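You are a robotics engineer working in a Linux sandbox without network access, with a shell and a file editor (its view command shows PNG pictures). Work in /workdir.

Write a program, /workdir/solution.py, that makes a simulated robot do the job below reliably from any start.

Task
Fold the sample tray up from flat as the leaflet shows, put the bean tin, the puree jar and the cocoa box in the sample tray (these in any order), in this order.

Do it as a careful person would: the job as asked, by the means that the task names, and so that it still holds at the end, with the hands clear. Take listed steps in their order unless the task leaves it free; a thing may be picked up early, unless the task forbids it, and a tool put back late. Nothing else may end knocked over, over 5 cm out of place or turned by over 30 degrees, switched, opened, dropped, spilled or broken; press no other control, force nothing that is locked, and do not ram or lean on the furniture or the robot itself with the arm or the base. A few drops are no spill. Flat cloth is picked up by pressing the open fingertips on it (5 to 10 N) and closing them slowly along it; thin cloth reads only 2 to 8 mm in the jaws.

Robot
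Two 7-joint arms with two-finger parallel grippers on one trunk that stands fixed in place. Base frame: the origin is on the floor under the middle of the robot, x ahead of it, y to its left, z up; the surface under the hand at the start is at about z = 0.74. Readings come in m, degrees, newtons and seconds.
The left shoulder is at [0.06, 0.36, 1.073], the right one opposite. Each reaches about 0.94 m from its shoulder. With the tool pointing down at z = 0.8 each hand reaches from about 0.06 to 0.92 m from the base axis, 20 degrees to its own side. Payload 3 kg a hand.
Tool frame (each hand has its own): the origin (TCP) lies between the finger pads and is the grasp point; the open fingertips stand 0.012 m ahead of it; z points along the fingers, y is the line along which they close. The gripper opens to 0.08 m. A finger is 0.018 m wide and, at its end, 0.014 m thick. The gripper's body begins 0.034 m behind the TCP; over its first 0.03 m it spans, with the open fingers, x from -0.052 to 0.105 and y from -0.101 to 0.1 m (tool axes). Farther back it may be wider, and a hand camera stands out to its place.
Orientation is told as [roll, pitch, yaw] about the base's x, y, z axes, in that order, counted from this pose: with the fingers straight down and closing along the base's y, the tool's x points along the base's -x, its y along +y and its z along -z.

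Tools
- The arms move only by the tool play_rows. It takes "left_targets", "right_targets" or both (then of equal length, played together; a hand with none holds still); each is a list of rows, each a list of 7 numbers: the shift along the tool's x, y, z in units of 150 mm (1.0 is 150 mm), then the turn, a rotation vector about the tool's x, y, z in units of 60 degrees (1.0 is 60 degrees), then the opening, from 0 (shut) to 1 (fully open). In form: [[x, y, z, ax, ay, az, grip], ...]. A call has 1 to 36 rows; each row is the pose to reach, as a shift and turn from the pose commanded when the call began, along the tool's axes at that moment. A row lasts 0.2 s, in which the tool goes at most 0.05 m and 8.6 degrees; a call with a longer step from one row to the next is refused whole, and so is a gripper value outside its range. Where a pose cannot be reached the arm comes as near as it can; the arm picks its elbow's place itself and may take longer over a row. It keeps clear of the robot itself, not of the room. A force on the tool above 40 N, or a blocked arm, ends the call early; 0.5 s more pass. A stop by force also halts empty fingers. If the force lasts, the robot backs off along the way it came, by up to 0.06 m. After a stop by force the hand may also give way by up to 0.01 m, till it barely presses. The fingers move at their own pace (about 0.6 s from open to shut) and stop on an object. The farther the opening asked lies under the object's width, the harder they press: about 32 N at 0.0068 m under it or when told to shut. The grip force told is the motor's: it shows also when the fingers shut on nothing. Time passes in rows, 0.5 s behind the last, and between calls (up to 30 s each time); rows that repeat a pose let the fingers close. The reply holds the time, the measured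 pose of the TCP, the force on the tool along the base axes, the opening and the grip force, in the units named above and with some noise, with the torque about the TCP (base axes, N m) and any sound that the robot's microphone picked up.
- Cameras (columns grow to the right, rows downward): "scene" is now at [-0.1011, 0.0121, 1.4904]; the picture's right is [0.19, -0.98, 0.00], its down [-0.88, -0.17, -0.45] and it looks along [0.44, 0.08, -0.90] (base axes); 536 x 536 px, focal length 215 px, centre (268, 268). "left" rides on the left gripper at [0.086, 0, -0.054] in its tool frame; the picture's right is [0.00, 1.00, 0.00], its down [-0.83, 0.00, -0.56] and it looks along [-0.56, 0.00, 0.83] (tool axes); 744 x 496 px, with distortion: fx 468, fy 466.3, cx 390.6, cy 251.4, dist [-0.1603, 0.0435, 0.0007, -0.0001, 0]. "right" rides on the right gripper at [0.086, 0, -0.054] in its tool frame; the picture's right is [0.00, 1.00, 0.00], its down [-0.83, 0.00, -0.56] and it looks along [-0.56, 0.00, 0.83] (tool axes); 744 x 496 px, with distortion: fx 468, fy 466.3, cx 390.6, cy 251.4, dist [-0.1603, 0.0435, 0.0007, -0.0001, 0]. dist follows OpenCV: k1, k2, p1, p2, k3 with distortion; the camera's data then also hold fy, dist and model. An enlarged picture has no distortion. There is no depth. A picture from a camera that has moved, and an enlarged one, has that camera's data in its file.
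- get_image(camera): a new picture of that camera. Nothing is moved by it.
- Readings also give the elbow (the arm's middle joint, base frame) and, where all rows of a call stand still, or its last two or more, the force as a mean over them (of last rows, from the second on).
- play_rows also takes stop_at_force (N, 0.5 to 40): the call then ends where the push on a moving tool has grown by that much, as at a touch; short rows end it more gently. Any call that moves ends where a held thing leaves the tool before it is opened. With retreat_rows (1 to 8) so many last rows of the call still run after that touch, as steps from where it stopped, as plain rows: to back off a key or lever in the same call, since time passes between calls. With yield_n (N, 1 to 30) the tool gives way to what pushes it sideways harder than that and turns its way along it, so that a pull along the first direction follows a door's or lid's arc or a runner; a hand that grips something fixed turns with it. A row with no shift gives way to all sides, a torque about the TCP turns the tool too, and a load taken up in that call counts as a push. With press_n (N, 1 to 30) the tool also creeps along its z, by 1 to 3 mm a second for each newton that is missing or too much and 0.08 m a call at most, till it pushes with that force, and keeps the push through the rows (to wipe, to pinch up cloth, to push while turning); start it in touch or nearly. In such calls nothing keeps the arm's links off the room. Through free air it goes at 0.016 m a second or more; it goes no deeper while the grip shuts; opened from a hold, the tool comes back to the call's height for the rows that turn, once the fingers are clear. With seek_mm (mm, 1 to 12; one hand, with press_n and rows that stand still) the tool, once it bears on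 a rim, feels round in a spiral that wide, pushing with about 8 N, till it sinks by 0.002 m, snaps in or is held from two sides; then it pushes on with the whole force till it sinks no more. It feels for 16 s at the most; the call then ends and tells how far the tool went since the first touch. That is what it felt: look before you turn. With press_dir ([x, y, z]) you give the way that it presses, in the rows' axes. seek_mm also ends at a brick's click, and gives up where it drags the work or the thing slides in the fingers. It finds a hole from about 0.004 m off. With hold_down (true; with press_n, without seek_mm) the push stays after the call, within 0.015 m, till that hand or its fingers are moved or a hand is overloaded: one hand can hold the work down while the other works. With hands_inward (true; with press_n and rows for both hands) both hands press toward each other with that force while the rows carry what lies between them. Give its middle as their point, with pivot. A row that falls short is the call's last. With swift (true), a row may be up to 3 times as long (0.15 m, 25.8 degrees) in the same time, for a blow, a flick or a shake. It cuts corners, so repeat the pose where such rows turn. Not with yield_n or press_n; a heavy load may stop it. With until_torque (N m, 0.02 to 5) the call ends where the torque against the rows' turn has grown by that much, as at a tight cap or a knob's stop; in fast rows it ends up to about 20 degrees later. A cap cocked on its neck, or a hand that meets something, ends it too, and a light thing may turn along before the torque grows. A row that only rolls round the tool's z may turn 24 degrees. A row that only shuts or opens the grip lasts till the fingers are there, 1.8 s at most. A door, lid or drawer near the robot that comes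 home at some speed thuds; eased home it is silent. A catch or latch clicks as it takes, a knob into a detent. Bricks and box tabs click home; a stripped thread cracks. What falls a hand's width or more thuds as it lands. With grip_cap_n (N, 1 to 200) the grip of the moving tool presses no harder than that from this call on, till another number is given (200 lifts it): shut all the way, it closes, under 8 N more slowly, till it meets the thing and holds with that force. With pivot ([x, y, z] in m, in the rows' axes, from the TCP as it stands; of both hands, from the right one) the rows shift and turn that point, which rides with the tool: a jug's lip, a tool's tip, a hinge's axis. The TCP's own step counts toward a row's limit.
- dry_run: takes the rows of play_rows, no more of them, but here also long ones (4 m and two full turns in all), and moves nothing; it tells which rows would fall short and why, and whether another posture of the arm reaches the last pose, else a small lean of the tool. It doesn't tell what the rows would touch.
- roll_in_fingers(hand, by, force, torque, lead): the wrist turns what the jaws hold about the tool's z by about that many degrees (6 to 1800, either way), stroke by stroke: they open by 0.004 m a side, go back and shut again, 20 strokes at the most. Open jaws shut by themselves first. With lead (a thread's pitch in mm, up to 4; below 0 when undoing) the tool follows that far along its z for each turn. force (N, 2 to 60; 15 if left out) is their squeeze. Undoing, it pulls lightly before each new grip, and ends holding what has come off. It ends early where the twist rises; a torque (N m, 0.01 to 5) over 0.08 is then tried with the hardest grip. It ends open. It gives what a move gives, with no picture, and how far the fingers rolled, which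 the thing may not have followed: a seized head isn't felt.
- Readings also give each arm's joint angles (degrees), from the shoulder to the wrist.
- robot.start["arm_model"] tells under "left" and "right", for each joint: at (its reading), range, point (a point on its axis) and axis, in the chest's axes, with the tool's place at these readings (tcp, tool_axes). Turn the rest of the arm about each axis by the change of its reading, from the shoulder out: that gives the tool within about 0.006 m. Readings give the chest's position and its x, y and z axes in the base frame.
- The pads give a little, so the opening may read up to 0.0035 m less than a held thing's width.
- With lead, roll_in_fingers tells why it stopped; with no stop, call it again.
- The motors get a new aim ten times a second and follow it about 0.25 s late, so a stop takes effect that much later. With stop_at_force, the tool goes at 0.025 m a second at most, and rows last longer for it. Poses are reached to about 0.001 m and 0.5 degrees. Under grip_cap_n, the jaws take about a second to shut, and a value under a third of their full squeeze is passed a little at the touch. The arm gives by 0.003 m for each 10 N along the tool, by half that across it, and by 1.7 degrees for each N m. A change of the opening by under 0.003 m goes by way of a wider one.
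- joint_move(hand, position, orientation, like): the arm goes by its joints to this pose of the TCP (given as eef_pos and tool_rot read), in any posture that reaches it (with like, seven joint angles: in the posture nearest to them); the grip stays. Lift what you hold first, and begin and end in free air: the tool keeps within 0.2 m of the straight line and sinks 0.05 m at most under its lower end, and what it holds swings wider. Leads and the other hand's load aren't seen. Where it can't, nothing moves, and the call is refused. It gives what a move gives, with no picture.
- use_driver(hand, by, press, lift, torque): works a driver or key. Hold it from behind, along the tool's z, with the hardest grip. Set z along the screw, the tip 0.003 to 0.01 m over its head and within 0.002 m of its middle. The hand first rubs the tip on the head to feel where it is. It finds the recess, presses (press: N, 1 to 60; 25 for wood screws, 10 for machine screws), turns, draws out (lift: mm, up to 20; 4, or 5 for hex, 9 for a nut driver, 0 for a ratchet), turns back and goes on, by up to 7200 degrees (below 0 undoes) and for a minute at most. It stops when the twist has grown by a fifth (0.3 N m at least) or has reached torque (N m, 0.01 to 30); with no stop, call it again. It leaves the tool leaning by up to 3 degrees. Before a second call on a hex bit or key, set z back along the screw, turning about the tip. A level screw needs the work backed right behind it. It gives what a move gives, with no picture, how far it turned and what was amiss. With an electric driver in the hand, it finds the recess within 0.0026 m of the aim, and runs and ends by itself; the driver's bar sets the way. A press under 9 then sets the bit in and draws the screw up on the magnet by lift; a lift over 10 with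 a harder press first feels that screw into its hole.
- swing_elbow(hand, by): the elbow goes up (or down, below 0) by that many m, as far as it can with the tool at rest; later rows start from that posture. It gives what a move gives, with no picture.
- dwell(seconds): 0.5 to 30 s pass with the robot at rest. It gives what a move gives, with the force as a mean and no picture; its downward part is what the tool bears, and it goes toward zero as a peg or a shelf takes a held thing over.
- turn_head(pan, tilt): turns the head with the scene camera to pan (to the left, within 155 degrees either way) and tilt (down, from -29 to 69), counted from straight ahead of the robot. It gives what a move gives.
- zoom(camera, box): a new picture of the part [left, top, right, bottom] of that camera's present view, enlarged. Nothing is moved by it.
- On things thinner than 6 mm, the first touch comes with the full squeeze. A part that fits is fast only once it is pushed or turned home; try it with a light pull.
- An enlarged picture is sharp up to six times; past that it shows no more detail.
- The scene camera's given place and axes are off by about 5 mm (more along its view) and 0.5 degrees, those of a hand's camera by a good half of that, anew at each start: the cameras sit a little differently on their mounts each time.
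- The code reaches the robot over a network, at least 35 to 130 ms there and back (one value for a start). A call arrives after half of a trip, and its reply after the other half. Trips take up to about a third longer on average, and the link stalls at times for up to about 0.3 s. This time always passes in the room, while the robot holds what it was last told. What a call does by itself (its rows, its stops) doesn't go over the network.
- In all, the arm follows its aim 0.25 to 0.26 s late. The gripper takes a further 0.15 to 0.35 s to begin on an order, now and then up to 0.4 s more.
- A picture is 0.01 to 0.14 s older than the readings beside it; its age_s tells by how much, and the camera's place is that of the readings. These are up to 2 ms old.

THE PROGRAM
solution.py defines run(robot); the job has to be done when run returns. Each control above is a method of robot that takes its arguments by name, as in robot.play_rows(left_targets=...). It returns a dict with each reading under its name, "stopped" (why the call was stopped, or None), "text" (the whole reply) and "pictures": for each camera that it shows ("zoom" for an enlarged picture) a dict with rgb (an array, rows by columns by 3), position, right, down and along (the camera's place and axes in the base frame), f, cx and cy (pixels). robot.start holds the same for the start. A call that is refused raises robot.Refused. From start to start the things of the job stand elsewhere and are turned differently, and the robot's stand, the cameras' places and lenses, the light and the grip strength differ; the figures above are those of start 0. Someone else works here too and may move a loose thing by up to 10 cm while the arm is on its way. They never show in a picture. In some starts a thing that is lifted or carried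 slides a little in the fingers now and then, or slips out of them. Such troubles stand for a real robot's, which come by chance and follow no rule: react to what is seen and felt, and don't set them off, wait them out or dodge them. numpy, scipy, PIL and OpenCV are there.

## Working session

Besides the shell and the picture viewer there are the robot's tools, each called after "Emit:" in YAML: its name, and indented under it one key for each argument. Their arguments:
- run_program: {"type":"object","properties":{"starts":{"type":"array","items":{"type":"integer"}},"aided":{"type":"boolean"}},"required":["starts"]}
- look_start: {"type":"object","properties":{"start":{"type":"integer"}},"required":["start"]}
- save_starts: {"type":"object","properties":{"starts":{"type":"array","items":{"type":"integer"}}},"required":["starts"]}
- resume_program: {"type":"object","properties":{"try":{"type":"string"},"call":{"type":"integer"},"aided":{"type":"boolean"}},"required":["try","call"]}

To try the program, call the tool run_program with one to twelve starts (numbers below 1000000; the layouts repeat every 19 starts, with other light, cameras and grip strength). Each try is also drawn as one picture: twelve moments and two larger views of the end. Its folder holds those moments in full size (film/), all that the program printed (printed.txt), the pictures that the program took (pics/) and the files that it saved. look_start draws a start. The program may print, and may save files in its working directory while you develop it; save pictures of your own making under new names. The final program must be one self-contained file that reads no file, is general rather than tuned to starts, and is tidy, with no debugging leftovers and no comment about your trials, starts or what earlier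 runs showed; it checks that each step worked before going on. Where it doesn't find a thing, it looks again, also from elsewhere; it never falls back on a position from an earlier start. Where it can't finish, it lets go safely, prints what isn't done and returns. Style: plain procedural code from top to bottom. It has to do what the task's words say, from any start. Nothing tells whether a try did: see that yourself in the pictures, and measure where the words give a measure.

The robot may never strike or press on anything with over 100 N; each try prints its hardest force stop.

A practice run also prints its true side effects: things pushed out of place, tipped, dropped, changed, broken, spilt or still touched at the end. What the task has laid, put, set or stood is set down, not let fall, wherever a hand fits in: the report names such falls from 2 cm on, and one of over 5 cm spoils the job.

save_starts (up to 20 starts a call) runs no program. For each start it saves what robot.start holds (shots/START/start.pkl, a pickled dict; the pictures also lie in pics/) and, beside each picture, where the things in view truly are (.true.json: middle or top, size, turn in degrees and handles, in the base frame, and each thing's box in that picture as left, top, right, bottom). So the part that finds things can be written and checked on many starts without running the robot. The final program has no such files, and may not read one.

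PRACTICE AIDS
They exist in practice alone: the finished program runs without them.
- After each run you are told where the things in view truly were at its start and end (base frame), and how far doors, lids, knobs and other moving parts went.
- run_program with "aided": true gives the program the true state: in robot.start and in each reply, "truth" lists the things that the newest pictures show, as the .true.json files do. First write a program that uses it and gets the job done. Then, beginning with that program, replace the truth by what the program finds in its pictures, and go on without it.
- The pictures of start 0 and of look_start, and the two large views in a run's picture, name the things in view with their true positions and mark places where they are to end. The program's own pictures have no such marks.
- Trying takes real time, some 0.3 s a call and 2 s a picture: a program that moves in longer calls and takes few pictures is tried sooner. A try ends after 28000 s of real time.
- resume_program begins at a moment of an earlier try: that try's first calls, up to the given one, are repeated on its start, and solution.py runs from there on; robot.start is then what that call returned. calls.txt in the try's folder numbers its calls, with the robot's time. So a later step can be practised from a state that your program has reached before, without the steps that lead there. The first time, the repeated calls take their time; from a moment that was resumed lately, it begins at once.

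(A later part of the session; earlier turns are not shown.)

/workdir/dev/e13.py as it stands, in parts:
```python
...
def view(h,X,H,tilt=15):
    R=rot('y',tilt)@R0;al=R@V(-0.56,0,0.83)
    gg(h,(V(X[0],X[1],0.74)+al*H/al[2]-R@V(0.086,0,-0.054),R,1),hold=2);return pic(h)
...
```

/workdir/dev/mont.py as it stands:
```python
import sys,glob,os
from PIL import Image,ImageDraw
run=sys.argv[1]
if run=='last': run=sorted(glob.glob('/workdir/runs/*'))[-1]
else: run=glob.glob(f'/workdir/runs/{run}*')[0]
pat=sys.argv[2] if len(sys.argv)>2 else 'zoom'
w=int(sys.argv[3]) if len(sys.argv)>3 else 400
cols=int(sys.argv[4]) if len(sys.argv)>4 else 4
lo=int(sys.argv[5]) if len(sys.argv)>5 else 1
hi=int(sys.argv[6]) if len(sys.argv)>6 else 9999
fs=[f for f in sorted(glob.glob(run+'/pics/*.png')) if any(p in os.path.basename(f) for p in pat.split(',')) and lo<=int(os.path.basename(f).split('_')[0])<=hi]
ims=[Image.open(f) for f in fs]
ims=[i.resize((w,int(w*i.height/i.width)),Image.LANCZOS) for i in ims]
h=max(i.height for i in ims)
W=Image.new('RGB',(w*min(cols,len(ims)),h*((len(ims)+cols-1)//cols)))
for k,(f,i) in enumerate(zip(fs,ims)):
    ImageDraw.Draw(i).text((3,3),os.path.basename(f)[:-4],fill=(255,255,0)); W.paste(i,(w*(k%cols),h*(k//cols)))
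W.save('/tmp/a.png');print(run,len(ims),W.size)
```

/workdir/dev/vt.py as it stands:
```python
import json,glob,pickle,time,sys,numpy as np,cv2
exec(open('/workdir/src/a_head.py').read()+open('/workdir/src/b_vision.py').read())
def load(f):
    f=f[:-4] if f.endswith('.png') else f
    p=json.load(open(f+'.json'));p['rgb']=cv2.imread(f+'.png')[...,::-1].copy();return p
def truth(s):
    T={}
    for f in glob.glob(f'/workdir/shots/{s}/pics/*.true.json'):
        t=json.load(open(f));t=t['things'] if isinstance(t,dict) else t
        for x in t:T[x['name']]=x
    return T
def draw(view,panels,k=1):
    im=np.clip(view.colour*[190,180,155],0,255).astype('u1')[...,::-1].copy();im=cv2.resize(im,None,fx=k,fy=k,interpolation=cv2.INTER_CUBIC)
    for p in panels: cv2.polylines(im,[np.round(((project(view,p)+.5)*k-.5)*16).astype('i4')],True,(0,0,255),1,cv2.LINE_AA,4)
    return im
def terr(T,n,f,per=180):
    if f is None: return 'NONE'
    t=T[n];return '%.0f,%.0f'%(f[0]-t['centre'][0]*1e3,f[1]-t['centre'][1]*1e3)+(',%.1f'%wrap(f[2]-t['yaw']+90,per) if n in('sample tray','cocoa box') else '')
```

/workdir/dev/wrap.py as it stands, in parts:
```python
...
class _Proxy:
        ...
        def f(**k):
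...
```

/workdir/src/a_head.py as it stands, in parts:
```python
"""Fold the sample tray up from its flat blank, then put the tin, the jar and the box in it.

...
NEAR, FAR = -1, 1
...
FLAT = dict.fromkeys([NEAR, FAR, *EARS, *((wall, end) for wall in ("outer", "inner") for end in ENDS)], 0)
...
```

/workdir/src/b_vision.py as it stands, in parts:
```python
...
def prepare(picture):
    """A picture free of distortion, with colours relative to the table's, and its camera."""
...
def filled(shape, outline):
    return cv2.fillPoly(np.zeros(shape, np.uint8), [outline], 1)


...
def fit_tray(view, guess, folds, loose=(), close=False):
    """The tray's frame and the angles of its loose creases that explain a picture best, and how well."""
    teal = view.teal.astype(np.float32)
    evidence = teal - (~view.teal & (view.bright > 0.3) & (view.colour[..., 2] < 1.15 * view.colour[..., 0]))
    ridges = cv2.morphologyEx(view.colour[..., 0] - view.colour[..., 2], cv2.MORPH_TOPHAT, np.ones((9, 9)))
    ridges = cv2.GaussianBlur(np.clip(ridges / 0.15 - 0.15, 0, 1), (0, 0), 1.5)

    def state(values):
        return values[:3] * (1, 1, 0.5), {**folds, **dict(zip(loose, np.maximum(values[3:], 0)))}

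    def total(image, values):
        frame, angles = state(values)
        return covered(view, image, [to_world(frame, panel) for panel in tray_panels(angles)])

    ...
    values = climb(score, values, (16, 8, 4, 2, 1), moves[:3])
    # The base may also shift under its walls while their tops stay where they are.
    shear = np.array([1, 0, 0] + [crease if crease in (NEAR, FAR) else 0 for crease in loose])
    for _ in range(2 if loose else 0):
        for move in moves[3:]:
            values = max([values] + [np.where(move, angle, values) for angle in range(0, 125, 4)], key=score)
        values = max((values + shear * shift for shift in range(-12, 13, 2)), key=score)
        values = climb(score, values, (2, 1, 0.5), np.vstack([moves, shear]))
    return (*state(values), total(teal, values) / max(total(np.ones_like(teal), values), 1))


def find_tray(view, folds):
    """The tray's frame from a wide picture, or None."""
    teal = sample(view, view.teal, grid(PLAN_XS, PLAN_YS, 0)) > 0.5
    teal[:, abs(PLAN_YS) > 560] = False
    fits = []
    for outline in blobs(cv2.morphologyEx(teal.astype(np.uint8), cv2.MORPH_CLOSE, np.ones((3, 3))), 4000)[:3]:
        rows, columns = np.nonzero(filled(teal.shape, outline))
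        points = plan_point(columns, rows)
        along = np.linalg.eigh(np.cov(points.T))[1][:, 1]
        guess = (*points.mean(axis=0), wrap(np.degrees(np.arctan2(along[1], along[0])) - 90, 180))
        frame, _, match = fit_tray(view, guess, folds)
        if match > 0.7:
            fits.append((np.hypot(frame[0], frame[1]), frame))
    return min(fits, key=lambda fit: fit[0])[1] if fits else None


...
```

View /workdir/runs/042_start19/film.png

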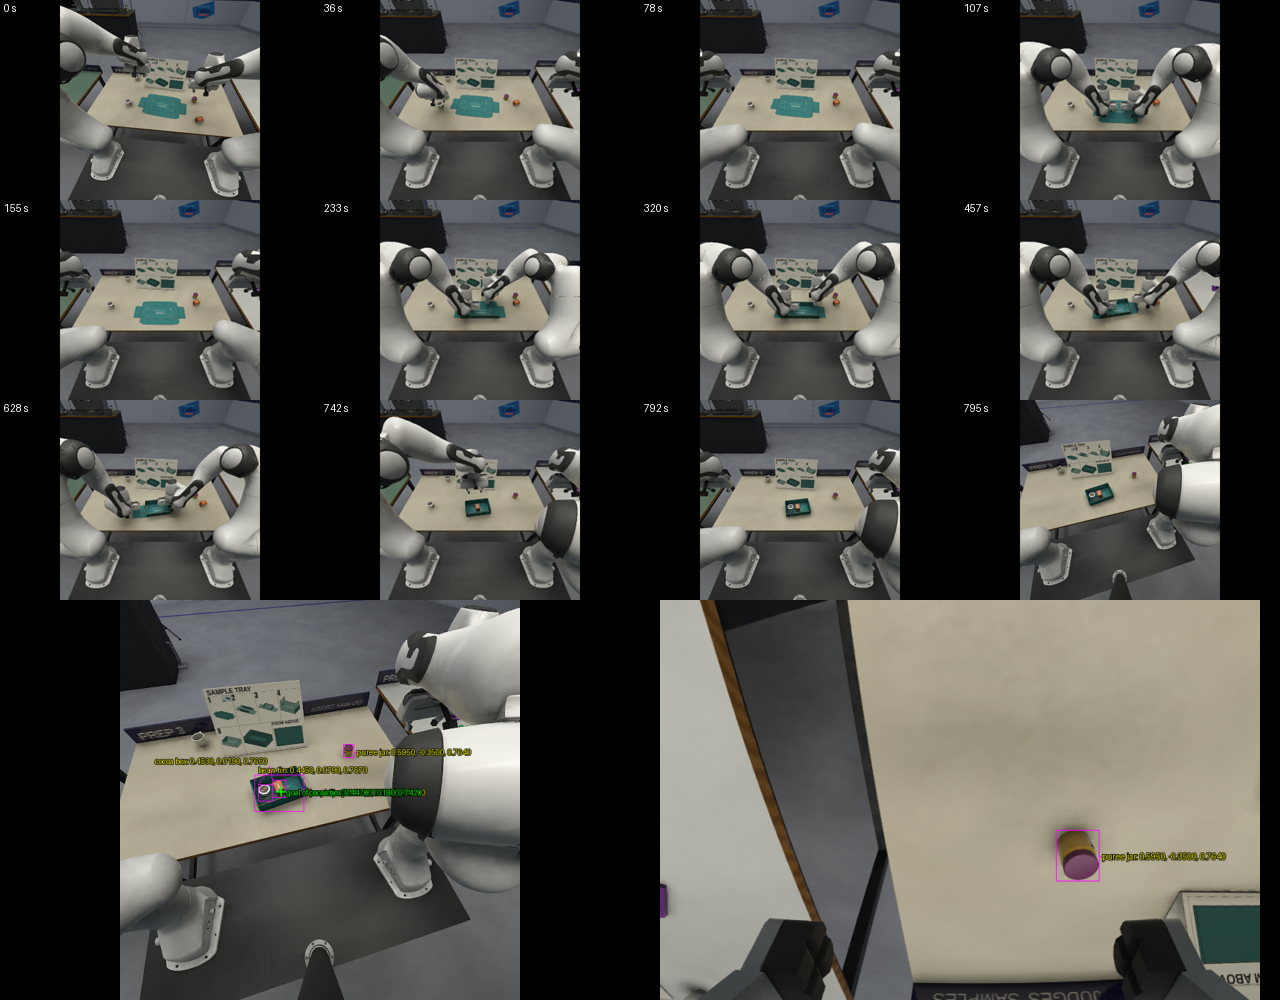

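```bash
cd /workdir; sed -n '9,36p' runs/042_start19/log.txt | cut -c1-150; sed -n '98,125p' runs/042_start19/log.txt | cut -c1-150
```

```text
INSPECT 7 [426.7 -1.8 -0.7] [86 88 0 0] TRUE [424 -2 -1.0] bw=86 fw=86
#8 travel<fold_ears l [-0.2 108.2 6.7] F [0.6 0.1 -0.3] g79.9 r [0.1 -149.6 120.4] F [-1.0 0.2 0.0] g0.4 t313
#9 touch_down<hold_tray l [-0.0 108.0 2.5] F [0.2 0.3 -0.1] g79.9 stopped in row 6 (left hand): F changed by as much as was asked; the commanded pose 
#10 bear_down<hold_tray l [-0.0 108.0 2.1] F [-6.6 3.8 22.4] g79.9 t317
#11 travel<crease_ear r [100.2 -130.1 36.3] F [1.0 0.9 0.5] g0.4 t320
#12 crease_ear<fold_ears r [32.0 -77.9 36.8] F [0.4 0.2 0.0] g0.4 t327
#13 crease_ear<fold_ears l [0.3 107.7 2.1] F [-2.2 4.8 21.0] g79.9 r [32.1 -77.8 36.8] F [0.1 0.5 0.3] g0.4 t340
#14 crease_ear<fold_ears r [42.7 -126.8 85.6] F [0.2 0.5 -0.4] g0.4 t343
#15 travel<crease_ear r [-99.5 -129.0 37.2] F [-0.1 -0.4 0.8] g0.4 t346
#16 crease_ear<fold_ears r [-31.2 -77.5 36.5] F [-0.2 0.6 0.5] g0.4 t353
#17 crease_ear<fold_ears l [2.2 108.8 1.9] F [0.3 6.8 23.5] g79.9 r [-31.1 -78.0 36.4] F [-0.6 -0.6 0.5] g0.4 t366
#18 crease_ear<fold_ears r [-42.9 -126.4 85.4] F [0.3 0.1 -0.5] g0.4 t369
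#19 travel<inspect l [0.1 15.3 204.6] F [-0.1 -0.1 0.6] g79.9 r [-62.3 -478.3 321.0] F [-0.1 -0.2 -0.8] g80.1 t373
#20 travel<inspect l [0.4 14.2 214.1] F [0.1 -0.6 0.8] g79.9 t374
#21 inspect<fold_ears get_image left
INSPECT 21 [448.7 18.2 9.5] [86 84 90 6] TRUE [445 19 10.0] bw=86 fw=82 lbe=6 lfe=89
#22 travel<fold_ears l [-0.1 108.9 7.5] F [-0.6 0.6 -0.9] g79.9 r [-0.3 -150.8 120.4] F [0.0 0.3 -0.1] g0.1 t380
#23 touch_down<hold_tray l [-0.1 108.3 2.2] F [0.0 0.7 0.4] g79.9 stopped in row 8 (left hand): F changed by as much as was asked; the commanded pose 
#24 bear_down<hold_tray l [0.0 108.1 1.9] F [-5.3 4.3 21.9] g79.5 t384
#25 travel<crease_ear r [-100.9 -129.5 36.8] F [-0.8 0.6 0.3] g0.1 t387
#26 crease_ear<fold_ears r [-32.2 -78.8 37.0] F [0.5 -0.9 0.8] g0.1 t395
#27 crease_ear<fold_ears l [0.5 107.8 2.0] F [-5.1 3.1 20.8] g79.6 r [-32.1 -78.8 37.0] F [0.2 -0.7 0.0] g0.1 t407
#28 crease_ear<fold_ears r [-43.8 -128.0 86.0] F [0.7 0.5 -0.3] g0.1 t410
#29 travel<inspect l [0.6 14.7 205.9] F [0.6 -0.3 0.2] g79.9 r [-170.8 -477.1 320.5] F [0.5 -0.7 -0.5] g79.8 t415
#30 travel<inspect l [0.5 14.7 213.1] F [-0.1 -0.2 0.5] g79.9 t416
#31 inspect<fold_ears get_image left
INSPECT 31 [449.2 18.7 9.5] [84 84 90 86] TRUE [446 18 10.0] bw=83 fw=82 lbe=85 lfe=89
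#32 travel<roll_end l [0.2 108.7 7.4] F [0.3 0.7 -1.2] g79.9 r [-2.5 -248.8 6.2] F [-0.2 0.1 0.6] g0.0 t421
#89 survey<make_room zoom scene
#90 survey<make_room zoom scene
SURVEY 90 [443.8 22.0 9.4] box [492 -396 18] e-5,6,2 tin [474 442 0] e-2,2 jar [591 -347 0] e-4,3 edge [246.6 0.0 -0.2] 429.7
#91 travel<inspect l [-1.0 16.5 212.6] F [-0.9 0.0 -0.9] g79.9 r [-167.3 -482.5 320.2] F [-0.3 -0.2 0.5] g79.4 t531
#92 inspect<fold_ears get_image left
INSPECT 92 [449.8 19.0 9.4] [86 88 0 0] TRUE [447 18 10.0] bw=85 fw=85 lbe=90 lfe=90 liw=93 low=90 lwt=86
#93 travel<fold_ears l [-0.8 150.4 119.3] F [-0.2 0.5 -0.3] g0.3 r [-0.6 -103.4 66.1] F [0.0 0.0 -0.5] g44.0 t537
#94 hold_tray<fold_ears r [-0.6 -104.5 20.2] F [0.3 -0.5 0.1] g44.0 t540
#95 pinch_end<hold_tray r [-0.7 -104.5 17.9] F [-0.2 0.4 -0.5] g12.1 t541
#96 pinch_end<hold_tray r [-0.5 -104.7 16.7] F [-1.1 0.1 0.2] g6.6 t544
#97 hold_tray<fold_ears r [-0.5 -104.7 16.7] F [0.3 -0.1 -0.2] g6.3 t545
#98 bear_down<hold_tray r [-0.3 -104.3 16.6] F [-5.8 -1.9 15.7] g6.3 t547
#99 travel<crease_ear l [98.7 130.0 36.2] F [0.7 0.4 -0.4] g0.3 t550
#100 crease_ear<fold_ears l [30.1 78.5 36.3] F [-0.5 -0.3 0.5] g0.3 t558
#101 crease_ear<fold_ears l [30.0 78.6 36.4] F [0.2 0.1 0.6] g0.3 r [0.2 -103.7 16.4] F [-0.9 -0.9 14.1] g6.3 t570
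#102 crease_ear<fold_ears l [41.5 127.9 83.7] F [-0.1 0.5 0.7] g0.3 t573
#103 travel<crease_ear l [-101.4 129.7 34.8] F [-1.0 -0.3 0.3] g0.3 t576
#104 crease_ear<fold_ears l [-32.7 78.8 35.4] F [0.3 0.1 -0.7] g0.3 t583
#105 crease_ear<fold_ears l [-32.6 78.9 35.3] F [-0.0 -0.1 -0.2] g0.3 r [1.2 -103.4 16.1] F [-0.8 -0.3 14.4] g6.3 t596
#106 crease_ear<fold_ears l [-43.5 127.8 83.9] F [0.3 -0.0 -1.3] g0.3 t599
#107 let_go_of_end<let_go r [-0.1 -103.2 12.8] F [-1.2 -0.6 8.9] g44.2 t601
#108 let_go_of_end<let_go r [-1.1 -104.6 59.3] F [-0.1 -0.6 -0.3] g44.2 t603
#109 travel<inspect l [-1.2 14.9 213.0] F [0.3 -0.1 0.4] g80.1 r [-169.4 -478.7 312.4] F [0.7 0.4 0.2] g80.2 t609
#110 travel<inspect r [-169.8 -477.8 319.8] F [0.2 0.4 0.1] g80.2 t610
#111 inspect<fold_ears get_image left
INSPECT 111 [453.8 19.0 8.9] [84 88 88 90] TRUE [449 19 9.0] bw=85 fw=85 lbe=90 lfe=90 liw=91 low=90 lwt=88 rbe=88 rfe=86
#112 travel<roll_end l [-0.2 248.4 5.9] F [-0.0 -0.2 0.7] g0.1 r [-0.9 -103.1 64.5] F [-0.4 -0.2 0.8] g44.0 t616
#113 touch_down<lift_panel l [0.1 249.0 0.5] F [-0.7 -0.2 -0.3] g0.1 stopped in row 11 (left hand): F changed by as much as was asked; the commanded p
```

```bash
cd /workdir; grep -E "SEE|frame" runs/028_start0/log.txt | cut -c1-120 | head -30; python3 - <<'E'
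from PIL import Image
import glob
fs=sorted(glob.glob('/workdir/runs/042_start19/film/*'));print([f[-10:] for f in fs])
ims=[Image.open(fs[i]) for i in(5,6,7,8)];print(ims[0].size)
W=Image.new('RGB',(1200,1000))
for k,i in enumerate(ims):
    w,h=i.size;W.paste(i.crop((int(w*.3),int(h*.33),int(w*.72),int(h*.68))).resize((600,500),Image.LANCZOS),(600*(k%2),500*(k//2)))
W.save('/tmp/a.png')
E
```

```text
frame [0.456 0.041 0.74] 0.1
SEE 22 pre bw=82 fw=83 lbe=86 lfe=87 rbe=85 rfe=89 [0.456 0.041 0.741] 90.0 0
SEE 25 lift bw=82 fw=83 lbe=86 lfe=87 liw=14 lwt=14 rbe=85 rfe=89 riw=14 rwt=14 [0.457 0.041 0.741] 90.0 0
SEE 28 a bw=82 fw=83 lbe=86 lfe=87 liw=19 lwt=-2 rbe=85 rfe=89 riw=20 rwt=-2 [0.457 0.039 0.741] 90.0 0
SEE 31 b bw=82 fw=83 lbe=86 lfe=87 liw=19 lwt=-2 rbe=85 rfe=89 riw=20 rwt=-2 [0.457 0.039 0.741] 90.0 0
SEE 34 c bw=82 fw=83 lbe=86 lfe=87 liw=19 lwt=-2 rbe=85 rfe=89 riw=20 rwt=-2 [0.457 0.039 0.741] 90.0 0
SEE 37 d bw=82 fw=83 lbe=86 lfe=87 liw=19 lwt=-2 rbe=85 rfe=89 riw=20 rwt=-2 [0.457 0.039 0.741] 90.0 0
SEE 40 e bw=82 fw=83 lbe=86 lfe=87 liw=19 lwt=-2 rbe=85 rfe=89 riw=20 rwt=-2 [0.457 0.039 0.741] 90.0 0
SEE 44 f bw=82 fw=83 lbe=86 lfe=87 liw=19 lwt=-2 rbe=85 rfe=89 riw=20 rwt=-2 [0.457 0.039 0.741] 90.0 0
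SEE 47 g bw=82 fw=83 lbe=86 lfe=87 liw=19 lwt=-2 rbe=85 rfe=89 riw=20 rwt=-2 [0.457 0.039 0.741] 90.0 0
SEE 50 h bw=82 fw=83 lbe=91 lfe=91 liw=19 lwt=-2 rbe=88 rfe=88 riw=20 rwt=-2 [0.456 0.04 0.741] 90.0 0
SEE 54 i bw=82 fw=83 lbe=86 lfe=87 liw=19 lwt=-2 rbe=85 rfe=88 riw=20 rwt=-2 [0.456 0.039 0.741] 90.0 0
SEE 56  bw=82 fw=83 lbe=86 lfe=87 liw=19 lwt=-2 rbe=85 rfe=88 riw=20 rwt=-2 [0.456 0.039 0.741] 90.0 0
['/00_0s.png', '01_36s.png', '02_78s.png', '3_107s.png', '4_155s.png', '5_233s.png', '6_320s.png', '7_457s.png', '8_628s.png', '9_742s.png', '0_792s.png', '1_795s.png']
(640, 400)
```

View /tmp/a.png

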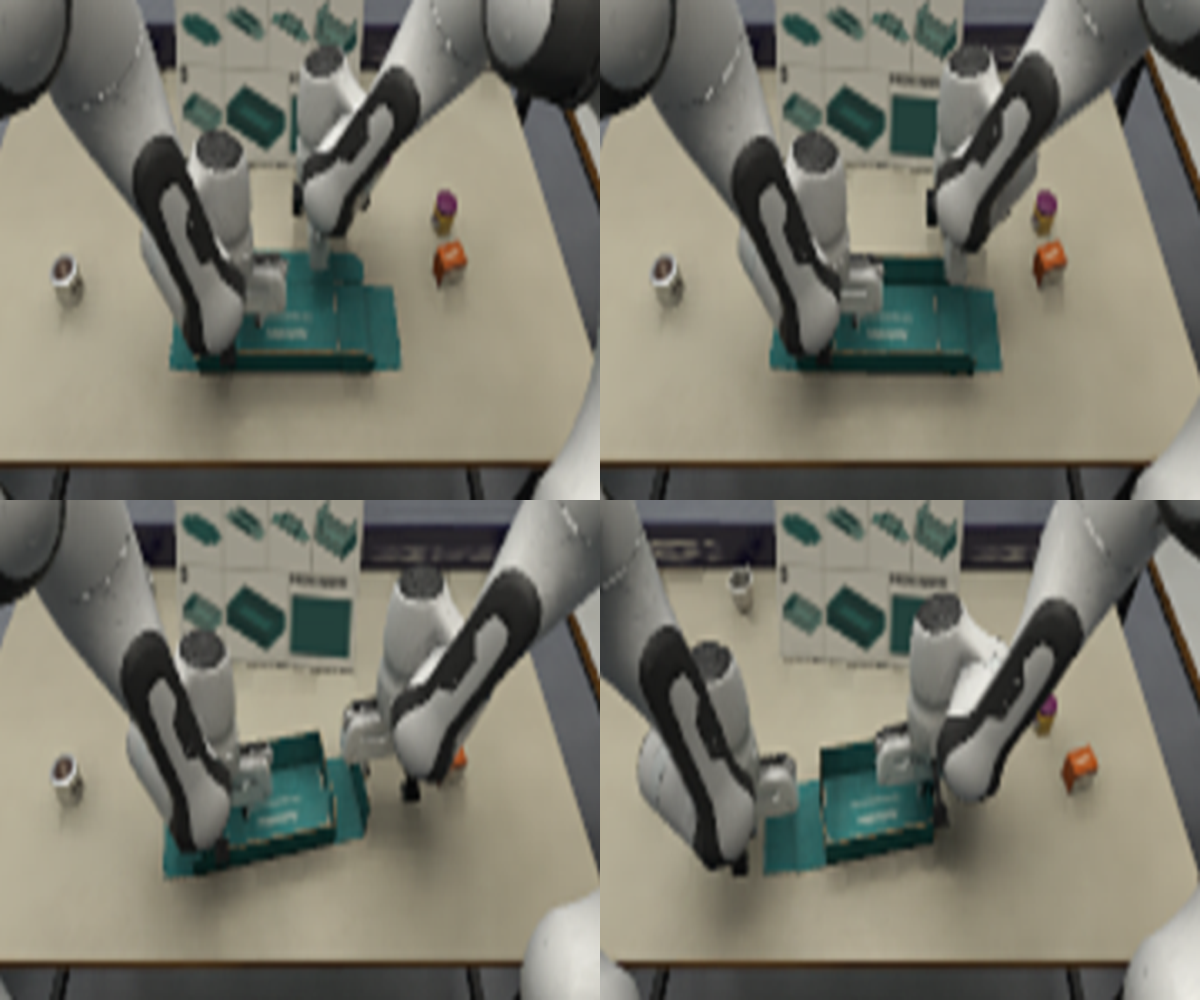

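```bash
cd /workdir; python3 - <<'E'
p='src/b_vision.py';s=open(p).read()
s=s.replace('''that explain a picture best, and how well."""''','''that explain a picture best, or None."""''')
s=s.replace('''    return (*state(values), total(teal, values) / max(total(np.ones_like(teal), values), 1))
''','''    area = total(np.ones_like(teal), values)
    if total(teal, values) > 0.45 * area and total(view.cream.astype(np.float32), values) < 0.14 * area:
        return state(values)
    return None
''')
s=s.replace('''np.ones((3, 3))), 4000)[:3]:
        rows, columns = np.nonzero(filled(teal.shape, outline))''','''np.ones((3, 3))), 2500)[:3]:
        rows, columns = np.nonzero(filled(teal.shape, cv2.convexHull(outline)))''')
s=s.replace('''        frame, _, match = fit_tray(view, guess, folds)
        if match > 0.7:
            fits.append((np.hypot(frame[0], frame[1]), frame))
    return min(fits, key=lambda fit: fit[0])[1] if fits else None
''','''        fits.append(fit_tray(view, guess, folds))
    return min((fit[0] for fit in fits if fit), key=lambda frame: np.hypot(frame[0], frame[1]), default=None)
''')
open(p,'w').write(s)
E
cat > /tmp/t4.py <<'E'
import re
src=open('/workdir/src/a_head.py').read()+open('/workdir/src/b_vision.py').read()
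src=src.replace("    if total(teal, values) > 0.45","    print('   teal %.2f cream %.2f'%(total(teal,values)/area,total(view.cream.astype(np.float32), values)/area),end='')\n    if total(teal, values) > 0.45")
exec(open('/workdir/dev/vt.py').read());exec(src)
DONE={k:(180 if isinstance(k,tuple) and k[0]=='inner' else 90 if isinstance(k,tuple) else 86) for k in FLAT}
fs=sorted(glob.glob('/workdir/runs/042_start19/pics/*scene.png'))
for f in fs[-5:]:
    print(f[-14:],find_tray(prepare(load(f)),DONE))
for f in sorted(glob.glob('/workdir/runs/042_start19/pics/*left.png'))[-5:]:
    r=fit_tray(prepare(load(f)),np.array([450,20,9.]),DONE,[NEAR,FAR],True);print(f[-14:],r and r[0])
for s in range(19):
    f=glob.glob(f'/workdir/shots/{s}/pics/*scene.png')[0];print(s,terr(truth(s),'sample tray',find_tray(prepare(load(f)),FLAT)))
E
python3 /tmp/t4.py; python3 dev/mont.py 042 left 600 2 200 400
```

```text
   teal 0.85 cream 0.03   teal 0.49 cream 0.41   teal 0.51 cream 0.41/345_scene.png [447.54134596  20.53068877   9.38126145]
   teal 0.76 cream 0.03   teal 0.49 cream 0.41   teal 0.52 cream 0.40/366_scene.png [447.54734867  21.45561371   9.37025596]
   teal 0.65 cream 0.05   teal 0.49 cream 0.41   teal 0.52 cream 0.40/387_scene.png [448.56439169  20.20791296   8.61961534]
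   teal 0.65 cream 0.05   teal 0.50 cream 0.41   teal 0.52 cream 0.39/389_scene.png [445.72025093  19.64105077   9.41673938]
   teal 0.67 cream 0.04   teal 0.52 cream 0.40   teal 0.52 cream 0.40/391_scene.png [447.82844618  21.08309791   7.52939325]
   teal 0.93 cream 0.01s/350_left.png [456.5  20.    8.5]
   teal 0.88 cream 0.01s/364_left.png [455.    19.     8.75]
   teal 0.88 cream 0.01s/371_left.png [457.   20.    8.5]
/workdir/runs/042_start19 9 (1200, 2000)Traceback (most recent call last):
  File "/tmp/t4.py", line 10, in <module>
    r=fit_tray(prepare(load(f)),np.array([450,20,9.]),DONE,[NEAR,FAR],True);print(f[-14:],r and r[0])
  File "<string>", line 262, in fit_tray
ZeroDivisionError: float division by zero
```

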